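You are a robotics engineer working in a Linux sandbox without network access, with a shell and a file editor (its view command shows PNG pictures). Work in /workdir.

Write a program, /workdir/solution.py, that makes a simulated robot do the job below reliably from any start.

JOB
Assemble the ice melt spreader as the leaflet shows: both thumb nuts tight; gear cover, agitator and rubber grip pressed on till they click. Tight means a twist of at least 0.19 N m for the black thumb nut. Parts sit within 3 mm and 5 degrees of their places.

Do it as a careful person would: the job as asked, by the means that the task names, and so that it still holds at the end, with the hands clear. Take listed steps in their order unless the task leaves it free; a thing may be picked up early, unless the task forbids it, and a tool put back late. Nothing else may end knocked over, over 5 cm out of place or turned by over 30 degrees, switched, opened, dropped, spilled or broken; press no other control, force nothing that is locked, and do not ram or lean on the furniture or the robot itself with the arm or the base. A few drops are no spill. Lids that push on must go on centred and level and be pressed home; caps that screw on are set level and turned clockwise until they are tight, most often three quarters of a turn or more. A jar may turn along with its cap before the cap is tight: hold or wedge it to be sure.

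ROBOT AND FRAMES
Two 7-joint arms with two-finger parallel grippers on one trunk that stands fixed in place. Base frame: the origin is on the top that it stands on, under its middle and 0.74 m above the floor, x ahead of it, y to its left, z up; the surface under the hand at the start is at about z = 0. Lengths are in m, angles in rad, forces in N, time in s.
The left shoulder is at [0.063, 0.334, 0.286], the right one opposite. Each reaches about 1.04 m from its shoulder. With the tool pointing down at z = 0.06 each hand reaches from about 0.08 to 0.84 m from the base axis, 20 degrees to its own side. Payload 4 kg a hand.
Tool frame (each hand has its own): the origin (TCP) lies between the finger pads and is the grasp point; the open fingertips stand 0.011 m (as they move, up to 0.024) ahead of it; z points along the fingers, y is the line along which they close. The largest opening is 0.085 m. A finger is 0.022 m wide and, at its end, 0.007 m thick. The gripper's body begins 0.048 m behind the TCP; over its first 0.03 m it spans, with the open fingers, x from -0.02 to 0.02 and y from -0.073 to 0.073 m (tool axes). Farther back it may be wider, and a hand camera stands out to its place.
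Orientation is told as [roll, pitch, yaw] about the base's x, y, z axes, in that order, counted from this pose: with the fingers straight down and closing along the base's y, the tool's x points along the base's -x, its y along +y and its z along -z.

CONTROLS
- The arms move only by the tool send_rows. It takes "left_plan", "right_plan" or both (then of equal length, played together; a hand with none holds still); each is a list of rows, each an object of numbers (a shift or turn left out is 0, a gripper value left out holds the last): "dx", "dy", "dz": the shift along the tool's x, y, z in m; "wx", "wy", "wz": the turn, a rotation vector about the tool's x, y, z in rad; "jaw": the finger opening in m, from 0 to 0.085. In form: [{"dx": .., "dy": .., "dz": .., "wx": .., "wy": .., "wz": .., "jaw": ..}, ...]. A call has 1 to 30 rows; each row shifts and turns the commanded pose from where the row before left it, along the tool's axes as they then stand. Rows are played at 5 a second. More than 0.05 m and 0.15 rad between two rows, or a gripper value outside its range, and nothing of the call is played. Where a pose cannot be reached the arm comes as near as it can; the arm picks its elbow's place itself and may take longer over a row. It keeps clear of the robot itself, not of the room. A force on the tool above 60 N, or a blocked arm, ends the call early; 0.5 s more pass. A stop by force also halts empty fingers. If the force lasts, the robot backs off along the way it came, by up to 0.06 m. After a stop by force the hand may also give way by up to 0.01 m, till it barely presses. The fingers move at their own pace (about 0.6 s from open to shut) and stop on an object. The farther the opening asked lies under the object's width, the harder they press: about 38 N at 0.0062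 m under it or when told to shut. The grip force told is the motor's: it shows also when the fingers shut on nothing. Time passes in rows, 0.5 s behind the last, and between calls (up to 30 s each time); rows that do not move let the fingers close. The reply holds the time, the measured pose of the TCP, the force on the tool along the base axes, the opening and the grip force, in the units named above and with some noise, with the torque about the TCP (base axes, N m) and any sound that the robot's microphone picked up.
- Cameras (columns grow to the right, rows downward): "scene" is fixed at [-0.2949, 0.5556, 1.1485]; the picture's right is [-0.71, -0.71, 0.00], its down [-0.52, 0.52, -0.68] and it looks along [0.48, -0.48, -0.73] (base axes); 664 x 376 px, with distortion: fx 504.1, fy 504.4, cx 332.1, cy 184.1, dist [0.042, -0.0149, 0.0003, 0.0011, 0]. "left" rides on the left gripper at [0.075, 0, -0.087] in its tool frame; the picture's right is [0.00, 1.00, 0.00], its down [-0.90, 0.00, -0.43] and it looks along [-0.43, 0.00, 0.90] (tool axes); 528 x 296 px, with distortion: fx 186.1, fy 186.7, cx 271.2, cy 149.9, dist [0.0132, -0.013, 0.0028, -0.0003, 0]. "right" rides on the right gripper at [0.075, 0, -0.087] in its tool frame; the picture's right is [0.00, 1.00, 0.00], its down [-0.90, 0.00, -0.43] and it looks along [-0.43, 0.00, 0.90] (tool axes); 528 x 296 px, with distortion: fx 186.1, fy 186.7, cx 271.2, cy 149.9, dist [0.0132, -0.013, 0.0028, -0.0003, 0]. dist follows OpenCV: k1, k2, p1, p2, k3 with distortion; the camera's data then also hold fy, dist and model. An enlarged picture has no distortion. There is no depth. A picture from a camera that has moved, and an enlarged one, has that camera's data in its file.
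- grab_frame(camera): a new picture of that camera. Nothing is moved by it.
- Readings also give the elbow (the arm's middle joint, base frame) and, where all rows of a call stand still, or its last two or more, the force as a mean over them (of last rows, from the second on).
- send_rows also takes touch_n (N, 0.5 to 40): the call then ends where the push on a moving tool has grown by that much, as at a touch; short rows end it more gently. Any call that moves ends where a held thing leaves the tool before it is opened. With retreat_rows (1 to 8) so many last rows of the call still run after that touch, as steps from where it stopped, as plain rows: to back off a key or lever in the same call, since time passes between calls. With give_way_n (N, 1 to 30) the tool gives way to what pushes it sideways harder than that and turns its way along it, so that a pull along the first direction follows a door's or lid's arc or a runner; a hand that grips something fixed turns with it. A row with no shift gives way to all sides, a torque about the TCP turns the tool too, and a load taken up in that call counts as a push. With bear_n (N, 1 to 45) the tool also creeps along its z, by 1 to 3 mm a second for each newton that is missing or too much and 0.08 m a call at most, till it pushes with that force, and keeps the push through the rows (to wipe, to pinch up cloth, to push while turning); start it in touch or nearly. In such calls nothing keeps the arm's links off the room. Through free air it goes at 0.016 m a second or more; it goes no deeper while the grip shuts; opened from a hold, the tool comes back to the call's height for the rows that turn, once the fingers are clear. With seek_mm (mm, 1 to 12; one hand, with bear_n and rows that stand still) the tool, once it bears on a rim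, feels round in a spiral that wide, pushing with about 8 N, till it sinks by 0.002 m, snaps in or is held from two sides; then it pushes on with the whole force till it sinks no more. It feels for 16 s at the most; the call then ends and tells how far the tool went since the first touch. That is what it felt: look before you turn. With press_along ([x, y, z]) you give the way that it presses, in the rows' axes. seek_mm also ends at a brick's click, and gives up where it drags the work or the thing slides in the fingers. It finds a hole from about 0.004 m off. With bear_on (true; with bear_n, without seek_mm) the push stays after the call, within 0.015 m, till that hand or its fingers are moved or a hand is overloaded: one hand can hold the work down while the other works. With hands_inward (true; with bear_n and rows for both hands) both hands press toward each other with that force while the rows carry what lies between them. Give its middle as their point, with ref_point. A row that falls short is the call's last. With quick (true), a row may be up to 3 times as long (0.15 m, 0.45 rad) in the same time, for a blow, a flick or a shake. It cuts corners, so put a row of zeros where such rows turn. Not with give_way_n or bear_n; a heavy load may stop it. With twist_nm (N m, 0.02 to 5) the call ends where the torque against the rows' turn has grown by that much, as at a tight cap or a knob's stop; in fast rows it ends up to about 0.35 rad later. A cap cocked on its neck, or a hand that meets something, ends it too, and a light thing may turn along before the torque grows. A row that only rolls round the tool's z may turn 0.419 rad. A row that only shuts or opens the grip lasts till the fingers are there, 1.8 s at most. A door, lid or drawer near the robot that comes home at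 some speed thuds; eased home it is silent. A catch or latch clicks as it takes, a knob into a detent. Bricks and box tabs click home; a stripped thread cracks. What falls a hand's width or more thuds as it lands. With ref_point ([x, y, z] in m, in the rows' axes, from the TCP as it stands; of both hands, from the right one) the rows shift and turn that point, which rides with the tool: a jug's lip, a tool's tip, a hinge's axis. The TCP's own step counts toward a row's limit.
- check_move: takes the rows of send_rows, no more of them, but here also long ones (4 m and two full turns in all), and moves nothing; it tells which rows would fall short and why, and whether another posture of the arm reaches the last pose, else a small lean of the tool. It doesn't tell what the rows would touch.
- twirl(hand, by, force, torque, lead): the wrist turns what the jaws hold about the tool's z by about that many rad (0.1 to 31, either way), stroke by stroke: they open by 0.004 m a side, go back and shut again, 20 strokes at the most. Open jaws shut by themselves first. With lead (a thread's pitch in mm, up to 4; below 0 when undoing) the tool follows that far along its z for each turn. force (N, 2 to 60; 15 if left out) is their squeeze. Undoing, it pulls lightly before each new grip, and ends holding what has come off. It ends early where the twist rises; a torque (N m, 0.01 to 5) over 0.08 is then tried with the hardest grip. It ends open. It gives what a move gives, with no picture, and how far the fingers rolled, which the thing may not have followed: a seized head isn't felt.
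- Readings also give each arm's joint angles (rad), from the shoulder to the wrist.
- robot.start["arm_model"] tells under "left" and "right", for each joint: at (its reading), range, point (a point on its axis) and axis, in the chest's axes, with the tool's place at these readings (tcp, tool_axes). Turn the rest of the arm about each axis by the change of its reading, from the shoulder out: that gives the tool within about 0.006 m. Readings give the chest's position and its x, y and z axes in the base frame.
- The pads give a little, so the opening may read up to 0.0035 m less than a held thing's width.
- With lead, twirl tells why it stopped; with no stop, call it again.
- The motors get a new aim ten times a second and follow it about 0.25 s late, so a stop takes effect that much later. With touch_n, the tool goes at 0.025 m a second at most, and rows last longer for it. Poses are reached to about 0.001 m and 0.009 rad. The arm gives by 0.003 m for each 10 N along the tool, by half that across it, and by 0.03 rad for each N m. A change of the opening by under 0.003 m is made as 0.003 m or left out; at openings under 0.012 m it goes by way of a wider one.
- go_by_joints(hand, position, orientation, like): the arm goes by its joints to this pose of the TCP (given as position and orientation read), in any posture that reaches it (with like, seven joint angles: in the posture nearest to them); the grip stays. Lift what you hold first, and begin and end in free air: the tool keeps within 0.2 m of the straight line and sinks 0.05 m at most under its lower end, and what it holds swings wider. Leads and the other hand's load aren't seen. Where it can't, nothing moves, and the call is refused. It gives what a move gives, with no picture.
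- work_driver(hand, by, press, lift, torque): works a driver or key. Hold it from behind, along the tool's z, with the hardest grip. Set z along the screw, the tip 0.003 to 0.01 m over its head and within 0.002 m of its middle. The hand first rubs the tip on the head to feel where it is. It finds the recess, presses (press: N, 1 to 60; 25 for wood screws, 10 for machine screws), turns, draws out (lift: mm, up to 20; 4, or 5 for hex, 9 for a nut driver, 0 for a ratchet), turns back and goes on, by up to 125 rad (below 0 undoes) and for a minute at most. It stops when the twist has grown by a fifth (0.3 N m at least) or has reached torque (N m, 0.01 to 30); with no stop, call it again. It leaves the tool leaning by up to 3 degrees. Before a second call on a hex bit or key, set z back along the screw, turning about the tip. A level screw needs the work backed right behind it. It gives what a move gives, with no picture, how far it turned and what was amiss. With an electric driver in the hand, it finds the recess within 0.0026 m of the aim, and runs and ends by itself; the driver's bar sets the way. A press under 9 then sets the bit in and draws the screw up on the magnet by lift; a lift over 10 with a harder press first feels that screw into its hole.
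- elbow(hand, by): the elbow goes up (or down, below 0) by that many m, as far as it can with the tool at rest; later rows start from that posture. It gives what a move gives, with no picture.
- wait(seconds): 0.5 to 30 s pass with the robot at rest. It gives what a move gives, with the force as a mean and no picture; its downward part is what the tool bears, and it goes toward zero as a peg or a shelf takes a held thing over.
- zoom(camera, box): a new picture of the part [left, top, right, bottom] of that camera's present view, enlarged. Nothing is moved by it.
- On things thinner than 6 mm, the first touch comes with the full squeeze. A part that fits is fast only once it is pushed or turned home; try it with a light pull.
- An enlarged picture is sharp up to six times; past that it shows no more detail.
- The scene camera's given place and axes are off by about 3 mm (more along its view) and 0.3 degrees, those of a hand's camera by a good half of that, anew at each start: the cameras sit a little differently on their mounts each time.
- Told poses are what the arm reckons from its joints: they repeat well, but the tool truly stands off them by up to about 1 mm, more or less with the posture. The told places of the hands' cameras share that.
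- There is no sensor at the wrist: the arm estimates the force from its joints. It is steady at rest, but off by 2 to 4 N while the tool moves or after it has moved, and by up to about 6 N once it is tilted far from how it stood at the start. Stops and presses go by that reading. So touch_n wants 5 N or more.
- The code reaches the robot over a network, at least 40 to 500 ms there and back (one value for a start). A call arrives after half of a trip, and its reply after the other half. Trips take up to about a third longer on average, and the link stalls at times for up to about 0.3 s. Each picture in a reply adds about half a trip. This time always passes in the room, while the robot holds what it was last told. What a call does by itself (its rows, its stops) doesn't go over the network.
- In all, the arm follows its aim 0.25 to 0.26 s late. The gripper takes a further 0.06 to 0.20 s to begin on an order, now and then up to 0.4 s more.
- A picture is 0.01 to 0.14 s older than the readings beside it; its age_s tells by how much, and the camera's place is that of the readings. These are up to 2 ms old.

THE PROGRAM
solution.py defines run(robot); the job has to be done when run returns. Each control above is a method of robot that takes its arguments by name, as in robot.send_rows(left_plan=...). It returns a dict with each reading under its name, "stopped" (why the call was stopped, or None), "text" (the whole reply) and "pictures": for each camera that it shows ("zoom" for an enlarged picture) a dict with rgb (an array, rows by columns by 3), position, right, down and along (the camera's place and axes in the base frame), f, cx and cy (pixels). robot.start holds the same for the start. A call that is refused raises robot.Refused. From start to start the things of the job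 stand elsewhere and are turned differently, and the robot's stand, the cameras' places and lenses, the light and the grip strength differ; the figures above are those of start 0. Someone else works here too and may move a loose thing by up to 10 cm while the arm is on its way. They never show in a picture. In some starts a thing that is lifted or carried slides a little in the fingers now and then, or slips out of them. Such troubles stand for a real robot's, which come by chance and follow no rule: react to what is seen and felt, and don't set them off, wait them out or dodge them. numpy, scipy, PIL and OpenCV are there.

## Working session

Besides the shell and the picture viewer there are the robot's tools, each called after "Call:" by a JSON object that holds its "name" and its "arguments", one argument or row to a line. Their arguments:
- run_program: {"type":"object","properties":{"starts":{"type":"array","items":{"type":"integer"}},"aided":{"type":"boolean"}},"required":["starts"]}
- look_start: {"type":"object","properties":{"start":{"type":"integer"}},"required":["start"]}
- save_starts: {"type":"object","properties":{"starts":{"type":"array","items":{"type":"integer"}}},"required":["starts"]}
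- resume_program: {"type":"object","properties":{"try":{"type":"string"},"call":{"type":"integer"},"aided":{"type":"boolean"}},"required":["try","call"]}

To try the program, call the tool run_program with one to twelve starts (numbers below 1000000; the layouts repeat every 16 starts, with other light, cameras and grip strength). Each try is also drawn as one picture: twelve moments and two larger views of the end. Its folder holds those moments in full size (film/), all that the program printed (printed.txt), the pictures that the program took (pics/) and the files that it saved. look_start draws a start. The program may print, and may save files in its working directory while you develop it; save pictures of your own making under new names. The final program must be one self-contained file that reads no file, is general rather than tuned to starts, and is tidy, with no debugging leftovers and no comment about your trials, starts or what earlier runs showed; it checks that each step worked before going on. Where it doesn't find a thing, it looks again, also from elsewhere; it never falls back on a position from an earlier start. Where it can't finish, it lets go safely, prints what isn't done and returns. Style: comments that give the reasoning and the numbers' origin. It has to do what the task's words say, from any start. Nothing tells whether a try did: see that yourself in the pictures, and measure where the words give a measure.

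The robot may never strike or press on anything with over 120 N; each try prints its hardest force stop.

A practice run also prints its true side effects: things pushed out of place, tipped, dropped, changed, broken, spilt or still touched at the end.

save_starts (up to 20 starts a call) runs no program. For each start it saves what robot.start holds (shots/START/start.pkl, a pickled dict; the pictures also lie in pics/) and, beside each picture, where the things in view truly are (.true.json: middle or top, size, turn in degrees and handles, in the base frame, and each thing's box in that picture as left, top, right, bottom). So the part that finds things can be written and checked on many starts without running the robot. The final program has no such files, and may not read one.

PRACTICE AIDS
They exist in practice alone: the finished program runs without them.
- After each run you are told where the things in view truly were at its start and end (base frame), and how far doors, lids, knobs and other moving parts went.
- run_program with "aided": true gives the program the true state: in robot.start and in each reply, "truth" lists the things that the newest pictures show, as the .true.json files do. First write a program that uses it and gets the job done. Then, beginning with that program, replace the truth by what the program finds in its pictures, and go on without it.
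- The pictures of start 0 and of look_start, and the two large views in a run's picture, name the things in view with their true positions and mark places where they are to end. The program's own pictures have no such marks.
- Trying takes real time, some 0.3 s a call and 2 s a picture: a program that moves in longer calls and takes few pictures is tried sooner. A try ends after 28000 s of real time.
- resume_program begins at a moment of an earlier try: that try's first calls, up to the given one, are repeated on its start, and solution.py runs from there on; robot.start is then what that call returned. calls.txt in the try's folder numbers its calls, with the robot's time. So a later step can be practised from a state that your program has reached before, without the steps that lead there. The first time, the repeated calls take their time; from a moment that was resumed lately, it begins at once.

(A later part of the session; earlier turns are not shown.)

```bash
cd /workdir; cat src/d_arm.py src/e_motion.py; cat dev/build.sh dev/lib.py dev/mont.py
```

```text
# ---------------------------------------------------------------- the robot's own geometry

# The hand camera in the tool frame, as the robot's description gives it.
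CAMERA = pose(np.array([[0, 1, 0], [-0.9022, 0, -0.4314], [-0.4314, 0, 0.9022]]).T, (0.075, 0, -0.087))
DOWN = pose(np.diag([-1.0, 1.0, -1.0]))     # the tool's axes at orientation [0, 0, 0]
WIDE = 0.085


def fingertip(jaw):
    """How far the fingertips stand ahead of the TCP: they swing on links of 57.5 mm."""
    return (np.sqrt(57.5 ** 2 - (min(jaw, WIDE) / MM / 2 - 5.5) ** 2) - 33.0) * MM


def finger_screen(jaw):
    """What the hand hides from its own camera."""
    half, tip = jaw / MM / 2, fingertip(jaw) / MM
    s = Shape().box(-20, 20, -75, 75, -100, -45)
    for side in (-1, 1):
        s.box(-11, 11, side * half, side * (half + 8), tip - 38, tip)
        s.box(-12, 12, side * half, side * (half + 13), tip - 38, tip - 18)
        s.box(-15, 15, side * (half + 1), side * (half + 30), tip - 60, tip - 36)
        s.box(-20, 20, side * min(half, 8), side * 70, -60, tip - 44)
    return s


def pad_shape(jaw):
    """The crisp edges of the two finger pads, by which a hand's camera finds its own mounting."""
    half, tip = jaw / MM / 2, fingertip(jaw) / MM
    s = Shape(1.0)
    for side in (-1, 1):
        s.line((-8, side * (half + 0.1), tip), (8, side * (half + 0.1), tip))
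        s.line((-10.85, side * half, tip - 4), (-10.85, side * half, tip - 22))
        for out in (1.6, 6.65):
            s.line((11, side * (half + out), tip - 5), (11, side * (half + out), tip - 36))
        for back in (3.7, 37.5):
            s.line((11, side * (half + 2.3), tip - back), (11, side * (half + 6.3), tip - back))
    return s


@functools.lru_cache(maxsize=None)
def hand_balls(jaw):
    """Balls (x, y, z, radius in the tool frame) that fill the gripper with its cameras."""
    half, tip = jaw / MM / 2, fingertip(jaw) / MM
    balls = [(0, 0, z, 40) for z in (-112, -135, -160)]
    balls += [(0, y, z, 19) for y in (-26, 0, 26) for z in (-66, -88)]
    balls += [(-42, y, z, 16) for y in (-9, 9) for z in (-90, -108)]
    balls += [(83, y, -96, 20) for y in (-8, 8)] + [(55, 0, -112, 14)]
    balls += [(68, y, -147, 17) for y in (-32, -11, 11, 32)]
    for side in (-1, 1):
        balls += [(x, side * (half + 4), tip - back, 4) for x in (-7, 0, 7) for back in (4, 11, 18, 26)]
        knuckle, crook = np.array([half + 24, tip - 50]), np.array([56 + half / 5, -62 - half / 2])
        chain = [(half + 9, tip - 34), (half + 14, tip - 43)]
        chain += [knuckle + share * (crook - knuckle) for share in (0, 0.33, 0.67, 1)]
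        balls += [(x, side * y, z, 9) for x in (-6, 6) for y, z in chain]
        balls += [(x, side * (half + 8), tip - 47, 7) for x in (-13, 13)]
    return np.array(balls) * MM


class Kinematics:
    """One arm's joints, from the model in the robot's first reply."""

    def __init__(self, model, chest):
        self.limits = np.array(model['range'], float)
        self.points = apply(chest, model['point'])
        self.axes = unit(np.array(model['axis'], float)) @ chest[:3, :3].T
        axes = Rotation.from_matrix(np.array(model['tool_axes'], float).T).as_matrix()
        self.tool = chest @ pose(axes, model['tcp'])
        # Turning every joint back by its reading gives the arm at zero: straight up.
        self.tool, self.points, self.axes = self.forward(-np.array(model['at'], float))
        self.shoulder = np.r_[self.points[0, :2], self.points[1, 2]]
        self.upper, self.fore = np.diff(self.points[1::2, 2])
        self.hand = self.tool[2, 3] - self.points[5, 2]
        self.signs = np.sign(self.axes[:, 1] + self.axes[:, 2])

    def forward(self, q):
        """The tool's pose, and a point and the direction of each joint's axis."""
        R, t = np.eye(3), np.zeros(3)
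        points, axes = np.empty((7, 3)), np.empty((7, 3))
        for i in range(7):
            points[i], axes[i] = R @ self.points[i] + t, R @ self.axes[i]
            R = R @ cv2.Rodrigues(self.axes[i] * q[i])[0]
            t = points[i] - R @ self.points[i]
        return pose(R, t) @ self.tool, points, axes

    def solve(self, T, margin=0.1):
        """The elbow-up posture (joint 3 at zero) that puts the tool at T, or None."""
        wrist = T[:3, 3] - self.hand * T[:3, 2] - self.shoulder
        span = norm(wrist)
        bend = (span ** 2 - self.upper ** 2 - self.fore ** 2) / (2 * self.upper * self.fore)
        if not -0.9 < bend < 0.95:
            return None
        bend = np.arccos(bend)
        azimuth = np.arctan2(wrist[1], wrist[0])
        rise = np.arccos(wrist[2] / span) - np.arctan2(self.fore * np.sin(bend), self.upper + self.fore * np.cos(bend))
        rest = (inv(turn(z=azimuth) @ turn(y=rise + bend)) @ T @ inv(self.tool))[:3, :3]
        roll, flex = np.arctan2(rest[1, 2], rest[0, 2]), np.arccos(np.clip(rest[2, 2], -1, 1))
        q = np.array([azimuth, rise, 0, bend, roll, flex, np.arctan2(rest[2, 1], -rest[2, 0])]) * self.signs
        # The links are set off sideways by a few millimetres, which Newton steps take up.
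        for _ in range(3):
            now, points, axes = self.forward(q)
            error = np.r_[T[:3, 3] - now[:3, 3], cv2.Rodrigues(T[:3, :3] @ now[:3, :3].T)[0].ravel()]
            J = np.c_[np.cross(axes, now[:3, 3] - points), axes].T * [1, 1, 0, 1, 1, 1, 1]
            q = q + np.linalg.solve(J.T @ J + 1e-5 * np.eye(7), J.T @ error)
        q = wrap(q)
        within = np.all((q > self.limits[:, 0] + margin) & (q < self.limits[:, 1] - margin))
        # A wrist that is nearly straight would have to spin to follow small moves.
        return q if within and abs(q[5]) > 0.3 and norm(error) < 0.005 else None

    def link_balls(self, q):
        """The tool's pose, and balls that fill the upper arm, the forearm and the wrist."""
        tool, points, _ = self.forward(q)
        flange = apply(tool, (0, 0, -0.17))
        links = ((points[1], points[3], 9, 0.055), (points[3], points[5], 7, 0.05), (points[5], flange, 4, 0.045))
        return tool, np.vstack([np.c_[np.linspace(a, b, count), np.full(count, r)] for a, b, count, r in links])


# ---------------------------------------------------------------- moving

class Trouble(Exception):
    """A step did not go as it should; it is tried again from what is then seen."""


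class Thing:
    """Something in the room, with its pose once that is known."""

    def __init__(self, name, shape, margin=2 * MM):
        self.name, self.shape, self.margin = name, shape, margin
        self.pose = None
        self.set_shape(shape)

    def set_shape(self, shape):
        self.shape, self.outline = shape, shape.outline()
        self.middle = (self.outline.min(0) + self.outline.max(0)) / 2
        self.radius = np.linalg.norm(self.outline - self.middle, axis=1).max() + 5 * MM

    def centre(self, T=None):
        return apply(self.pose if T is None else T, self.middle)


class Room:
    """All that the hands must keep off."""

    def __init__(self):
        self.things = []
        self.wall = None        # a pose on the table's far edge whose x axis points into the wall

    def clearance(self, balls, skip=()):
        """The least free space around these balls, less each obstacle's margin; 0.05 m at most."""
        centres, radii = balls[:, :3], balls[:, 3]
        # Only the fingertips have any business near the table.
        least = min(0.05, np.min(centres[:, 2] - radii - 0.2 * (radii - 4 * MM)))
        if self.wall is not None:
            # A shelf juts out from the wall to 0.11 m before the table's edge, from 0.55 m up.
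            ahead = -apply(inv(self.wall), centres)[:, 0]
            shelf = np.hypot(np.maximum(ahead - 0.115, 0), np.maximum(0.54 - centres[:, 2], 0))
            least = min(least, np.min(np.minimum(ahead + 0.01, shelf) - radii))
        for thing in self.things:
            if thing.pose is None or thing in skip:
                continue
            near = np.linalg.norm(centres - thing.centre(), axis=1) - radii - thing.radius - thing.margin < least
            if near.any():
                gaps = thing.shape.distance(apply(inv(thing.pose), centres[near])) - radii[near]
                least = min(least, gaps.min() - thing.margin)
        return least


def gap(a, b):
    """The least distance between two sets of balls."""
    return float(np.min(np.linalg.norm(a[:, None, :3] - b[:, :3], axis=2) - a[:, 3:] - b[:, 3]))


class Hand:
    """One arm with its gripper and camera."""

    def __init__(self, robot, name, room):
        self.robot, self.name, self.room, self.other = robot, name, room, None
        start = robot.start
        chest = pose(np.array(start['chest axes'], float).T, start['chest position'])
        self.arm = Kinematics(start['arm_model'][name], chest)
        column = Thing(name + ' column', Shape().tube(47, 0, 335), 6 * MM)
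        column.pose = shift(*self.arm.shoulder[:2])
        self.column = column
        room.things.append(column)
        self.lens = View(start['pictures'][name])
        self.mount = np.eye(4)          # where the camera truly sits, from its told place
        self.held, self.hold = None, None   # the part in the fingers, and its pose in the tool frame
        self.note(start)
        self.aim, self.jaw = self.tool, WIDE

    # -- readings

    def note(self, reply):
        self.reply = reply
        angles = Rotation.from_euler('xyz', reply[self.name + '_orientation'])
        self.tool = pose(angles.as_matrix(), reply[self.name + '_position']) @ DOWN
        self.q = np.array(reply[self.name + '_joint angles'], float)
        self.width = reply[self.name + '_width']
        self.force = np.array(reply[self.name + '_ft_force'], float)

    def call(self, control, **arguments):
        try:
            reply = getattr(self.robot, control)(**arguments)
        except self.robot.Refused as refusal:
            raise Trouble(f'the {self.name} arm refused {control}: {refusal}') from None
        self.note(reply)
        self.other.note(reply)
        trace(self, control, arguments, reply)  # DEV
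        return reply

    # -- looking

    def screens(self, tool, jaw, load=None):
        """What hides the room from the hand's camera: the fingers and a load (shape, pose in the tool)."""
        return [(finger_screen(jaw), tool)] + ([(load[0], tool @ load[1])] if load else [])

    def load(self):
        return (self.held.shape, self.hold) if self.held else None

    def camera(self, tool, jaw, load=None):
        """The camera as it would be with the tool there."""
        return Camera(tool @ CAMERA @ self.mount, self.lens.f, self.lens.centre, self.lens.size,
                      self.screens(tool, jaw, load))

    def look(self, points=None, border=0.0, at_load=False):
        """A new picture: the whole view, or enlarged to hold these points with a border around."""
        if points is None:
            picture = self.robot.grab_frame(camera=self.name)['pictures'][self.name]
        else:
            box = zoom_box(self.camera(self.tool, self.width), points, border)
            picture = self.robot.zoom(camera=self.name, box=box)['pictures']['zoom']
        view = View(picture, self.mount, self.screens(self.tool, self.width, None if at_load else self.load()))
        keep(view, picture)  # DEV
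        return view

    # -- checking moves beforehand

    def balls(self, q, jaw):
        """The tool's pose and the balls of the arm; the first three lie at its own column."""
        tool, links = self.arm.link_balls(q)
        hand = hand_balls(round(jaw, 3))
        return tool, np.vstack([links, np.c_[apply(tool, hand[:, :3]), hand[:, 3]]])

    def clearance(self, q, jaw, skip=(), load=None, mind_other=False):
        """The least free space around the arm, and around a load (thing, pose in the tool), in posture q."""
        tool, balls = self.balls(q, jaw)
        skip = [*skip, self.held]
        least = min(self.room.clearance(balls[9:], skip), self.room.clearance(balls[:9], skip + [self.column]),
                    gap(balls[16:], balls[:7]))
        if load:
            points = apply(tool @ load[1], load[0].outline)
            points = np.c_[points, np.full(len(points), 4 * MM)]
            least = min(least, self.room.clearance(points, skip + [load[0]]), gap(points, balls[:9]))
            balls = np.vstack([balls, points])
        if mind_other:
            least = min(least, gap(balls, self.other.balls(self.other.q, self.other.width)[1]) - 0.02)
        return least

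    def line_clearance(self, poses, jaw, skip=()):
        """The least free space along straight moves through poses; negative if the arm can't follow."""
        least, last = 1.0, None
        for A, B in zip(poses, poses[1:]):
            count = 2 + int(norm(B[:3, 3] - A[:3, 3]) / 0.025)
            for share in np.linspace(0, 1, count)[(0 if last is None else 1):]:
                # The margin leaves room for the elbow, which wanders a little in straight moves.
                q = self.arm.solve(between(A, B, share), 0.15)
                if q is None or (last is not None and np.abs(q - last).max() > 1.0):
                    return -1.0
                least, last = min(least, self.clearance(q, jaw, skip)), q
                if least < 0:
                    return least
        return least

    # -- moves

    def move(self, goal, step=0.03, jaw=None, still=0, **options):
        """Goes straight to goal, in rows of at most step, and stands still for some rows more."""
        start = self.aim
        count = max(1, int(np.ceil(max(norm(goal[:3, 3] - start[:3, 3]) / step, norm(rotvec(inv(start) @ goal)) / 0.1))))
        poses = [between(start, goal, i / count) for i in range(count + 1)]
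        rows = [dict(zip(('dx', 'dy', 'dz', 'wx', 'wy', 'wz'), np.r_[D[:3, 3], rotvec(D)].tolist()))
                for D in (inv(A) @ B for A, B in zip(poses, poses[1:]))] + [{'dz': 0.0}] * still
        if jaw is not None:
            rows[0]['jaw'] = self.jaw = float(jaw)
        for first in range(0, len(rows), 30):
            reply = self.call('send_rows', **{self.name + '_plan': rows[first:first + 30]}, **options)
            if reply['stopped']:
                break
        # Rows count from the commanded pose; a stop or a press sets that to where the tool is.
        self.aim = self.tool if reply['stopped'] or 'bear_n' in options else goal
        return reply

    def reach(self, goal, step=0.03, point=(0, 0, 0), within=1.5 * MM, **options):
        """Goes straight to goal through free air, and corrects until this point of the tool is there."""
        for attempt in range(4):
            if self.move(goal, step, **options)['stopped']:
                raise Trouble(f'the {self.name} hand met something: {self.reply["stopped"]}')
            miss = apply(self.tool, point) - apply(goal, point)
            twist = rotvec(self.tool @ inv(goal))
            if norm(miss) > 12 * MM or norm(twist) > 0.1:
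                self.aim = self.tool
                raise Trouble(f'the {self.name} arm fell short')
            if norm(miss[:2]) < within and abs(miss[2]) < 1.5 * MM and norm(twist) < 0.012:
                break
            # The arm lands on a grid of about 1 mm and 0.01 rad, so a full correction overshoots.
            if attempt < 3:
                self.aim = pose(turn(*twist * (norm(twist) > 0.009))[:3, :3] @ goal[:3, :3], goal[:3, 3] + 0.7 * miss)

    def jaws(self, opening):
        self.jaw = float(np.clip(opening, 0, WIDE))
        return self.call('send_rows', **{self.name + '_plan': [{'jaw': self.jaw}, {'dz': 0.0}, {'dz': 0.0}]})

    def route(self, goal):
        """Postures that lead to the posture goal with the arm and its load in free air, or None."""
        load = (self.held, self.hold) if self.held else None

        def room(q):
            return self.clearance(q, self.width, load=load, mind_other=True)

        def free(a, b):
            count = 2 + int(np.abs((b - a) * (0.8, 0.8, 0.5, 0.6, 0.3, 0.3, 0.12)).max() / 0.02)
            ends = [(self.arm.forward(q)[0], room(q)) for q in (a, b)]
            for share in sorted(np.linspace(0, 1, count + 1)[1:-1], key=lambda s: abs(s - 0.5)):
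                q = a + share * (b - a)
                tool = self.arm.forward(q)[0]
                # 2 cm of free air on the way; less only close to an end that has less itself.
                need = min([0.02] + [left - 2 * MM + 0.15 * norm(tool[:3, 3] - T[:3, 3]) for T, left in ends])
                if room(q) < need:
                    return False
            return True

        def raised(q, z, radius=None):
            T = self.arm.forward(q)[0]
            if radius:
                T[:2, 3] = self.arm.shoulder[:2] + radius * unit(T[:2, 3] - self.arm.shoulder[:2])
            T[2, 3] = max(T[2, 3], z)
            higher = self.arm.solve(T)
            return higher if higher is not None and abs(higher[6] - q[6]) < 1.5 and room(higher) > 0.005 else None

        if free(self.q, goal):
            return [goal]
        for radius, z in itertools.product((None, 0.42, 0.32), (0.24, 0.3, 0.36, 0.43)):
            a, b = raised(self.q, z, radius), raised(goal, z, radius)
            for via in ([a], [b], [a, b]):
                path = [self.q, *via, goal]
                if all(q is not None for q in via) and all(free(*leg) for leg in zip(path, path[1:])):
                    return path[1:]
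        return None

    def travel(self, T, later=(), ask_way=True):
        """Goes to the pose T through free air; the other arm makes way for it and for later poses."""
        goal = self.arm.solve(T)
        if goal is None:
            raise Trouble(f'the {self.name} arm cannot reach its goal')
        wanted = [goal] + [q for q in map(self.arm.solve, later) if q is not None]
        if ask_way:
            self.other.make_way(wanted)
        path = self.route(goal)
        if path is None and ask_way:
            self.other.make_way(wanted + list(np.linspace(self.q, goal, 6)), 0.12)
            path = self.route(goal)
        if path is None:
            raise Trouble(f'the {self.name} arm finds no free way')
        for leg, end in enumerate(path):
            start = self.q
            # Short legs leave the robot no choice of its own about the way between.
            count = 1 + int(np.abs((end - start) * (1, 1, 1, 0.8, 0.6, 0.6, 0.25)).max() / 0.9)
            for i in range(1, count + 1):
                q = start + (end - start) * i / count
                aim = T if leg == len(path) - 1 and i == count else self.arm.forward(q)[0]
                angles = Rotation.from_matrix((aim @ DOWN)[:3, :3]).as_euler('xyz')
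                reply = self.call('go_by_joints', hand=self.name, position=aim[:3, 3].tolist(),
                                  orientation=angles.tolist(), like=q.tolist())
                self.aim = aim
                if reply['stopped'] or norm(self.tool[:3, 3] - aim[:3, 3]) > 0.01:
                    self.aim = self.tool
                    raise Trouble(f'the {self.name} arm was stopped on its way: {reply["stopped"]}')

    def make_way(self, postures, need=0.06):
        """Parks this arm so that the other one can take these postures."""
        wanted = np.vstack([self.other.balls(q, WIDE)[1][::2] for q in postures])
        now = gap(self.balls(self.q, self.width)[1], wanted)
        if now > need:
            return
        wanted = np.vstack([wanted, self.other.balls(self.other.q, WIDE)[1][::2]])
        spots = []
        for azimuth, radius, z in itertools.product(np.arange(-100, 101, 12.5) * DEG, (0.28, 0.4, 0.52), (0.26, 0.38)):
            for yaw in (0.0, np.pi):
                # The wrist stays near the middle of its range, or at least well inside it.
                q = self.arm.solve(shift(*self.arm.shoulder[:2], z) @ turn(z=azimuth) @ upright(radius, 0, yaw + 1.0) @ DOWN)
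                if q is not None and self.clearance(q, self.width) > 0.03:
                    spots.append((min(gap(self.balls(q, self.width)[1], wanted), 0.22) - 0.004 * norm(q - self.q), q))
        for room, q in sorted(spots, key=lambda spot: -spot[0])[:8]:
            if room > now and self.route(q) is not None:
                return self.travel(self.arm.forward(q)[0], ask_way=False)


def zoom_box(camera, points, border):
    """The part of the camera's view that holds these points; beyond six times it gains no detail."""
    pixels = camera.project(np.atleast_2d(points))
    low, high = np.clip(pixels.min(0), 0, camera.size), np.clip(pixels.max(0), 0, camera.size)
    span = high - low + 2 * border / camera.pixel(np.mean(np.atleast_2d(points), axis=0))
    half = camera.size / 2 * np.clip((span / camera.size).max(), 1 / 6, 0.98)
    middle = np.clip((low + high) / 2, half, camera.size - half)
    return np.r_[middle - half, middle + half].tolist()
#!/bin/bash
# build.sh tail.py : the sources plus a development tail
cd /workdir; cat src/[a-y]_*.py $1 > solution.py; python3 -m py_compile solution.py && echo built
import pickle,glob,sys,os
for _f in sorted(glob.glob('/workdir/src/[a-y]_*.py')): exec(compile(open(_f).read(),_f,'exec'))
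def load(f,mount=np.eye(4)):
    v=View(pickle.load(open(f,'rb')),mount); v.name=os.path.basename(f)[:-4]
    tool=v.told@inv(CAMERA_DEV)
    v.screens=[(FING_DEV,tool)]
    return v
CAMERA_DEV=pose(np.array([[0,1,0],[-0.9022,0,-0.4314],[-0.4314,0,0.9022]]).T,(0.075,0,-0.087))
FING_DEV=Shape().box(-13,13,41,56,-30,13).box(-13,13,-56,-41,-30,13).box(-20,20,-75,75,-130,-48).box(-20,20,35,75,-50,-20).box(-20,20,-75,-35,-50,-20)
def draw(v,items,others=(),k=2,g=0.7):
    im=cv2.resize((255*(v.rgb[:,:,::-1]/255.)**g).astype(np.uint8),None,fx=k,fy=k,interpolation=cv2.INTER_CUBIC)
    for sh,T in items:
        p,px,n=v.edges(sh,T,others)
        if len(p)==0: continue
        off,st=v.nearest_edges(px,n,2.5)
        for q,o,s in zip(px,off,st):
            good=s>EDGE_FLOOR and abs(o)<max(1,0.5*MM/v.pixel(T[:3,3]))
            cv2.circle(im,tuple(np.round(((q+0.5)*k-0.5)*16).astype(int)),int(16*0.6*k**0.5),(0,255,0) if good else (0,0,255),-1,cv2.LINE_AA,4)
    return im
def sheet(ims,cols,out='/tmp/a.png'):
    ims=list(ims)
    while len(ims)%cols: ims.append(ims[0]*0)
    cv2.imwrite(out,np.vstack([np.hstack(ims[i:i+cols]) for i in range(0,len(ims),cols)]))
def bundle(views,shape,T,mount=np.eye(4),reaches=(3,3,2,2,1.5,1,1,.7,.7,.6),free=(.02,.02,0,0,0,.2)):
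    fr=np.r_[free,[.003]*3,[.005]*3]
    m=np.zeros(6)
    for r in reaches:
        A=np.eye(12);b=np.r_[np.zeros(6),-m]
        for v in views:
            v.pose=v.told@mount
            w,n,o,wt=matches(v,shape,T,r*MM)
            J=np.c_[twist_rows(v,w,n,shift(*T[:3,3])),-twist_rows(v,w,n,v.pose)]*fr
            A+=J.T@(J*wt[:,None]); b+=J.T@(o*wt)
        d=np.linalg.solve(A,b); m+=d[6:]; d=d*fr
        T=nudge(T,d[:6],shift(*T[:3,3])); mount=mount@shift(*d[6:9])@turn(*d[9:])
    for v in views: v.pose=v.told@mount
    return T,mount
def measure(views,shape,T,reach=1.5,others=()):
    acc={}
    for v in views:
        w,n,o,wt=matches(v,shape,T,reach*MM,others)
        if len(w)==0: continue
        J=twist_rows(v,w,n,T)[:,:3]*MM; P=apply(inv(T),w)/MM
        for t,j,oo,ww,p in zip(v.last_tags,J,o,wt,P):
            if t[0]!='line':
                rad=unit(np.r_[p[:2]-np.array(t[-1]),0]); j=np.r_[j,j@rad]
            acc.setdefault(t,[]).append((j,oo,ww))
    for t,l in acc.items():
        J=np.array([a[0] for a in l]);o=np.array([a[1] for a in l]);w0=np.array([a[2] for a in l]);w=w0
        for i in range(5):
            d=np.linalg.solve(J.T@(J*w[:,None])+np.eye(J.shape[1])*.5,J.T@(o*w)); w=w0/(1+((o-J@d)/.7)**2)
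        f=lambda x:'('+','.join('%g'%round(float(a),1) for a in np.ravel(x))+')'
        print(t[0],' '.join(f(a) for a in t[1:]),'d',' '.join('%.1f'%a for a in d),'n',len(l),'ok %.2f'%np.mean((w0>0)&(abs(o-J@d)<1)))
from scipy import ndimage
def score_pts(views,T,P,Tn,occ=None,blur=0.8):
    """P (K,N,3) candidates in the shape frame (mm); Tn (N,3)"""
    tot=np.zeros(len(P));cnt=0
    mid=P[len(P)//2]*MM
    for v in views:
        w=apply(T,mid); seen=v.clear(w)
        if occ is not None: seen&=~occ.hides(mid,apply(inv(T),v.eye),-2.5*MM)
        if not seen.any(): continue
        run=v.project(apply(T,mid+1e-4*Tn))-v.project(w); way=np.round((np.arctan2(run[:,1],run[:,0])+np.pi/2)/(np.pi/8)).astype(int)%8
        px=v.project(apply(T,P[:,seen]*MM)); S=v.slopes(blur)
        tot+=ndimage.map_coordinates(S,[np.broadcast_to(way[seen],px.shape[:2]),px[...,1],px[...,0]],order=1).sum(1); cnt+=seen.sum()
    return tot/max(cnt,1)
def peaks(sc,axes,n=4,label=''):
    sc=sc.reshape([len(a) for a in axes]); mx=ndimage.maximum_filter(sc,5)
    idx=np.argwhere(sc==mx); idx=sorted(idx,key=lambda i:-sc[tuple(i)])[:n]
    print(label,' | '.join(','.join('%.1f'%a[k] for a,k in zip(axes,i))+' :%.2f'%sc[tuple(i)] for i in idx))
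def scan_ring(views,T,at,rs,zs,occ=None,n=4):
    rs=np.arange(*rs,0.2);zs=np.arange(*zs,0.25);a=np.linspace(0,2*np.pi,40,endpoint=False)
    P=np.array([np.c_[at[0]+r*np.cos(a),at[1]+r*np.sin(a),z+0*a] for r in rs for z in zs])
    peaks(score_pts(views,T,P,np.c_[-np.sin(a),np.cos(a),0*a],occ),[rs,zs],n,'ring%s r,z'%(at,))
def scan_line(views,T,axis,span,us,ws,occ=None,n=4):
    us=np.arange(*us,0.25);ws=np.arange(*ws,0.25);s=np.linspace(*span,15);o=[i for i in range(3) if i!=axis]
    P=np.zeros((len(us),len(ws),15,3));P[...,axis]=s;P[...,o[0]]=us[:,None,None];P[...,o[1]]=ws[None,:,None]
    Tn=np.zeros((15,3));Tn[:,axis]=1
    peaks(score_pts(views,T,P.reshape(-1,15,3),Tn,occ),[us,ws],n,'line along %s %s '%('xyz'[axis],span)+','.join('xyz'[i] for i in o))
def scan_wall(views,T,z0,z1,xs,ys,rs,n=1):
    xs=np.arange(*xs,0.25);ys=np.arange(*ys,0.25);rs=np.arange(*rs,0.2);tot=0
    G=np.array(list(itertools.product(xs,ys,rs)))
    for v in views:
        e=apply(inv(T),v.eye)/MM; d=e[:2]-G[:,:2]; a0=np.arctan2(d[:,1],d[:,0]); da=np.arccos(np.clip(G[:,2]/np.linalg.norm(d,axis=1),0,1))
        zz=np.linspace(z0,z1,6);P=np.zeros((len(G),12,3))
        for k,sg in enumerate((-1,1)):
            P[:,k*6:k*6+6,0]=(G[:,0]+G[:,2]*np.cos(a0+sg*da))[:,None];P[:,k*6:k*6+6,1]=(G[:,1]+G[:,2]*np.sin(a0+sg*da))[:,None];P[:,k*6:k*6+6,2]=zz
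        tot=tot+score_pts([v],T,P,np.tile(UP,(12,1)))
    peaks(tot/len(views),[xs,ys,rs],n,'wall z %g..%g x,y,r'%(z0,z1))
def bundle2(groups,mount,reaches=(2,2,1.5,1,1,1,.7,.7,.7)):
    """groups: list of [views, shape, T, freedom]"""
    n=len(groups); m=np.r_[mount[:3,3],rotvec(mount)]/np.r_[[.003]*3,[.005]*3]
    for r in reaches:
        A=np.eye(6*n+6);b=np.r_[np.zeros(6*n),-m]
        for k,(V,S,T,fr) in enumerate(groups):
            for v in V:
                v.pose=v.told@mount
                w,nn,o,wt=matches(v,S,T,r*MM)
                if not len(w): continue
                wt=wt*min(1,150/len(w))
                J=np.zeros((len(w),6*n+6));J[:,6*k:6*k+6]=twist_rows(v,w,nn,shift(*T[:3,3]))*fr;J[:,-6:]=-twist_rows(v,w,nn,v.pose)*np.r_[[.003]*3,[.005]*3]
                A+=J.T@(J*wt[:,None]); b+=J.T@(o*wt)
        d=np.linalg.solve(A,b); m+=d[-6:]
        for k,g in enumerate(groups): g[2]=nudge(g[2],d[6*k:6*k+6]*g[3],shift(*g[2][:3,3]))
        mount=mount@shift(*d[-6:-3]*.003)@turn(*d[-3:]*.005)
    for g in groups:
        for v in g[0]: v.pose=v.told@mount
    return mount
import sys,cv2,numpy as np,glob,os
# usage: mont.py cols scale files...
cols=int(sys.argv[1]); sc=float(sys.argv[2]); fs=sys.argv[3:]
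ims=[]
for f in fs:
    a=cv2.imread(f)
    if a is None: print('missing',f); continue
    if a.shape[:2]!=(296,528): a=cv2.resize(a,(528,296),interpolation=cv2.INTER_AREA)
    g=float(os.environ.get('G',1))
    if g!=1: a=(255*(a/255.)**g).astype(np.uint8)
    if 'C' in os.environ:
        c=int(os.environ['C']); a=a[:,264-c//2:264+c//2].copy()
    a=cv2.resize(a,None,fx=sc,fy=sc,interpolation=cv2.INTER_AREA if sc<1 else cv2.INTER_CUBIC)
    cv2.putText(a,os.path.basename(f)[:-4],(3,12),0,0.42,(0,255,255),1)
    ims.append(a)
while len(ims)%cols: ims.append(ims[0]*0)
cv2.imwrite(os.environ.get('O','/tmp/a.png'),np.vstack([np.hstack(ims[i:i+cols]) for i in range(0,len(ims),cols)]))
```

View /workdir/start0/pics/000_scene.png

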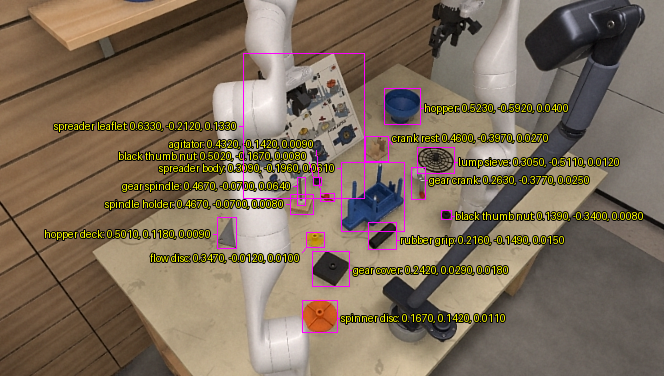

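```bash
cd /workdir; ls shots/0 shots/0/pics runs; cat shots/0/pics/*scene*.true.json | head -c 3500; cat dev/tail1.py; cat dev/t3.py
```

```text
runs:
002_start0
003_start0
004_start0
005_start16
006_start16
007_start1
007_start4
008_start0
009_start32
009_start41
009_start58
010_start0
011_start0

shots/0:
pics
start.pkl

shots/0/pics:
000_left.json
000_left.png
000_left.true.json
000_right.json
000_right.png
000_right.true.json
000_scene.json
000_scene.png
000_scene.true.json
{"time_s": 0.0, "things": [{"name": "spreader body", "centre": [0.309, -0.196, 0.061], "size": [0.196, 0.1, 0.122], "yaw": -92.0, "tilt": 0, "foot_top_z": [0.0, 0.122], "box": [341, 162, 404, 231]}, {"name": "gear spindle", "centre": [0.467, -0.07, 0.064], "size": [0.024, 0.024, 0.117], "yaw": -58.0, "tilt": 0, "foot_top_z": [0.005, 0.122], "box": [297, 177, 305, 205]}, {"name": "gear crank", "centre": [0.263, -0.377, 0.025], "size": [0.092, 0.041, 0.064], "yaw": 137.0, "tilt": 21, "foot_top_z": [-0.022, 0.071], "box": [411, 167, 425, 199]}, {"name": "spinner disc", "centre": [0.167, 0.142, 0.011], "size": [0.088, 0.087, 0.022], "yaw": 95.0, "tilt": 0, "foot_top_z": [0.0, 0.022], "box": [302, 300, 337, 332]}, {"name": "hopper deck", "centre": [0.501, 0.118, 0.009], "size": [0.124, 0.1, 0.017], "yaw": 27.0, "tilt": 0, "foot_top_z": [0.0, 0.017], "box": [217, 217, 236, 248]}, {"name": "flow disc", "centre": [0.347, -0.012, 0.01], "size": [0.05, 0.05, 0.019], "yaw": 160.0, "tilt": 0, "foot_top_z": [0.0, 0.019], "box": [306, 232, 324, 247]}, {"name": "hopper", "centre": [0.523, -0.592, 0.04], "size": [0.124, 0.122, 0.08], "yaw": 112.0, "tilt": 0, "foot_top_z": [0.0, 0.08], "box": [384, 88, 420, 124]}, {"name": "lump sieve", "centre": [0.305, -0.511, 0.012], "size": [0.116, 0.116, 0.024], "yaw": -122.0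, "tilt": 0, "foot_top_z": [0.0, 0.024], "box": [417, 147, 454, 173]}, {"name": "gear cover", "centre": [0.242, 0.029, 0.018], "size": [0.072, 0.068, 0.036], "yaw": 12.0, "tilt": 0, "foot_top_z": [0.0, 0.036], "box": [312, 251, 349, 286]}, {"name": "black thumb nut", "centre": [0.502, -0.167, 0.008], "size": [0.026, 0.026, 0.015], "yaw": 109.0, "tilt": 0, "foot_top_z": [0.0, 0.015], "box": [313, 177, 321, 185]}, {"name": "black thumb nut", "centre": [0.139, -0.34, 0.008], "size": [0.026, 0.026, 0.015], "yaw": -110.0, "tilt": 0, "foot_top_z": [0.0, 0.015], "box": [441, 210, 451, 219]}, {"name": "agitator", "centre": [0.432, -0.142, 0.009], "size": [0.044, 0.017, 0.018], "yaw": -160.0, "tilt": 0, "foot_top_z": [0.0, 0.018], "box": [320, 193, 334, 201]}, {"name": "rubber grip", "centre": [0.216, -0.149, 0.015], "size": [0.03, 0.03, 0.09], "yaw": -89.0, "tilt": 90, "foot_top_z": [0.0, 0.03], "box": [368, 222, 396, 249]}, {"name": "spindle holder", "centre": [0.467, -0.07, 0.008], "size": [0.056, 0.056, 0.015], "yaw": -58.0, "tilt": 0, "foot_top_z": [0.0, 0.015], "box": [290, 194, 313, 214]}, {"name": "crank rest", "centre": [0.46, -0.397, 0.027], "size": [0.054, 0.052, 0.054], "yaw": -90.0, "tilt": 0, "foot_top_z": [0.0, 0.054], "box": [365, 136, 388, 161]}, {"name": "spreader leaflet", "centre": [0.633, -0.212, 0.133], "size": [0.42, 0.193, 0.265], "yaw": -90.0, "tilt": 0, "foot_top_z": [0.0, 0.265], "box": [243, 53, 364, 198]}]}def run(robot):
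    h='left'; r=robot.start
    def show(l,r): print(l,*np.round((np.array(r[h+'_position'])-p0)/MM,1).tolist(),'|',*np.round(np.array(r[h+'_orientation'])*1000).astype(int).tolist(),end='; ')
    p0=np.array(r[h+'_position'])
    for i in range(8): show('',robot.send_rows(left_plan=[{'dz':-.004},{'dz':.004,'dx':.0003},{}]))
    print()
    for i in range(8): show('',robot.send_rows(left_plan=[{'dz':-.012},{},{'dz':.012,'dx':-.0003},{}]))
    print()
    for i in range(6): show('',robot.send_rows(left_plan=[{'wz':-.04},{'wz':.04,'wy':.003},{}]))
    print()
    for i in range(8): show('',robot.send_rows(left_plan=[{'dz':.0015}]))
    print()
    for i in range(8): show('',robot.send_rows(left_plan=[{'dy':.0003}]))
    print()
    for i in range(8):
        show('',robot.go_by_joints(hand=h,position=(p0+[i*.0003,0,0]).tolist(),orientation=[0,i*.002,0]))
exec(open('/workdir/dev/lib.py').read())
S=body_shape(); out=pickle.load(open('/tmp/mounts.pkl','rb'));ims=[]
def peaks1(V,f,us,Tn,n=3):
    us=np.arange(*us,.05); sc=score_pts(V,np.eye(4),np.array([f(u) for u in us]),np.tile(Tn,(12,1)),blur=.7)
    i=[k for k in np.argsort(-sc) if sc[k]==sc[max(0,k-6):k+7].max()][:n]
    return ' '.join('%.2f(%d)'%(us[k],sc[k]*10) for k in sorted(i) if sc[k]>.25)
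L=lambda a,b:np.linspace(a,b,12)
for d in sorted(glob.glob('runs/009_*'))[:3]:
    t=pickle.load(open(d+'/truth.pkl','rb'))['spreader body']
    for h in ('left','right'):
        V=[load(f) for f in sorted(glob.glob(f'{d}/{h}_b?.pkl'))]
        T=upright(*t['centre'][:2],t['yaw']*DEG)@shift(.026)
        T,m=bundle(V,S,T,out[d,h],reaches=(4,3,3,2,2,1.5,1,1,.7),free=(.02,.02,0,0,0,.2))
        print(d[-2:],h,np.round(m[:3,3]/MM,1),np.round(rotvec(m)/DEG,2))
        for i,sg in ((0,-1),(1,1)):
            v=load(f'{d}/{h}_f{i}.pkl',m); v.screens=[]; v.pose=CAMERA@m
            print('  near y',peaks1([v],lambda u:L((11,sg*u,7),(11,sg*u,-25)),(41,52),UP),'| far x',peaks1([v],lambda u:L((u,sg*42.6,7),(u,sg*42.6,-10)),(-14,-8),UP,1),'| tip y',peaks1([v],lambda u:L((-8,sg*u,11),(8,sg*u,11)),(41,44),(1,0,0),1),
              '| tip z',peaks1([v],lambda u:L((11,sg*45,u),(11,sg*49,u)),(6,14),(0,1,0),1),'| root z',peaks1([v],lambda u:L((11,sg*45,u),(11,sg*49,u)),(-30,-24),(0,1,0),1))
```

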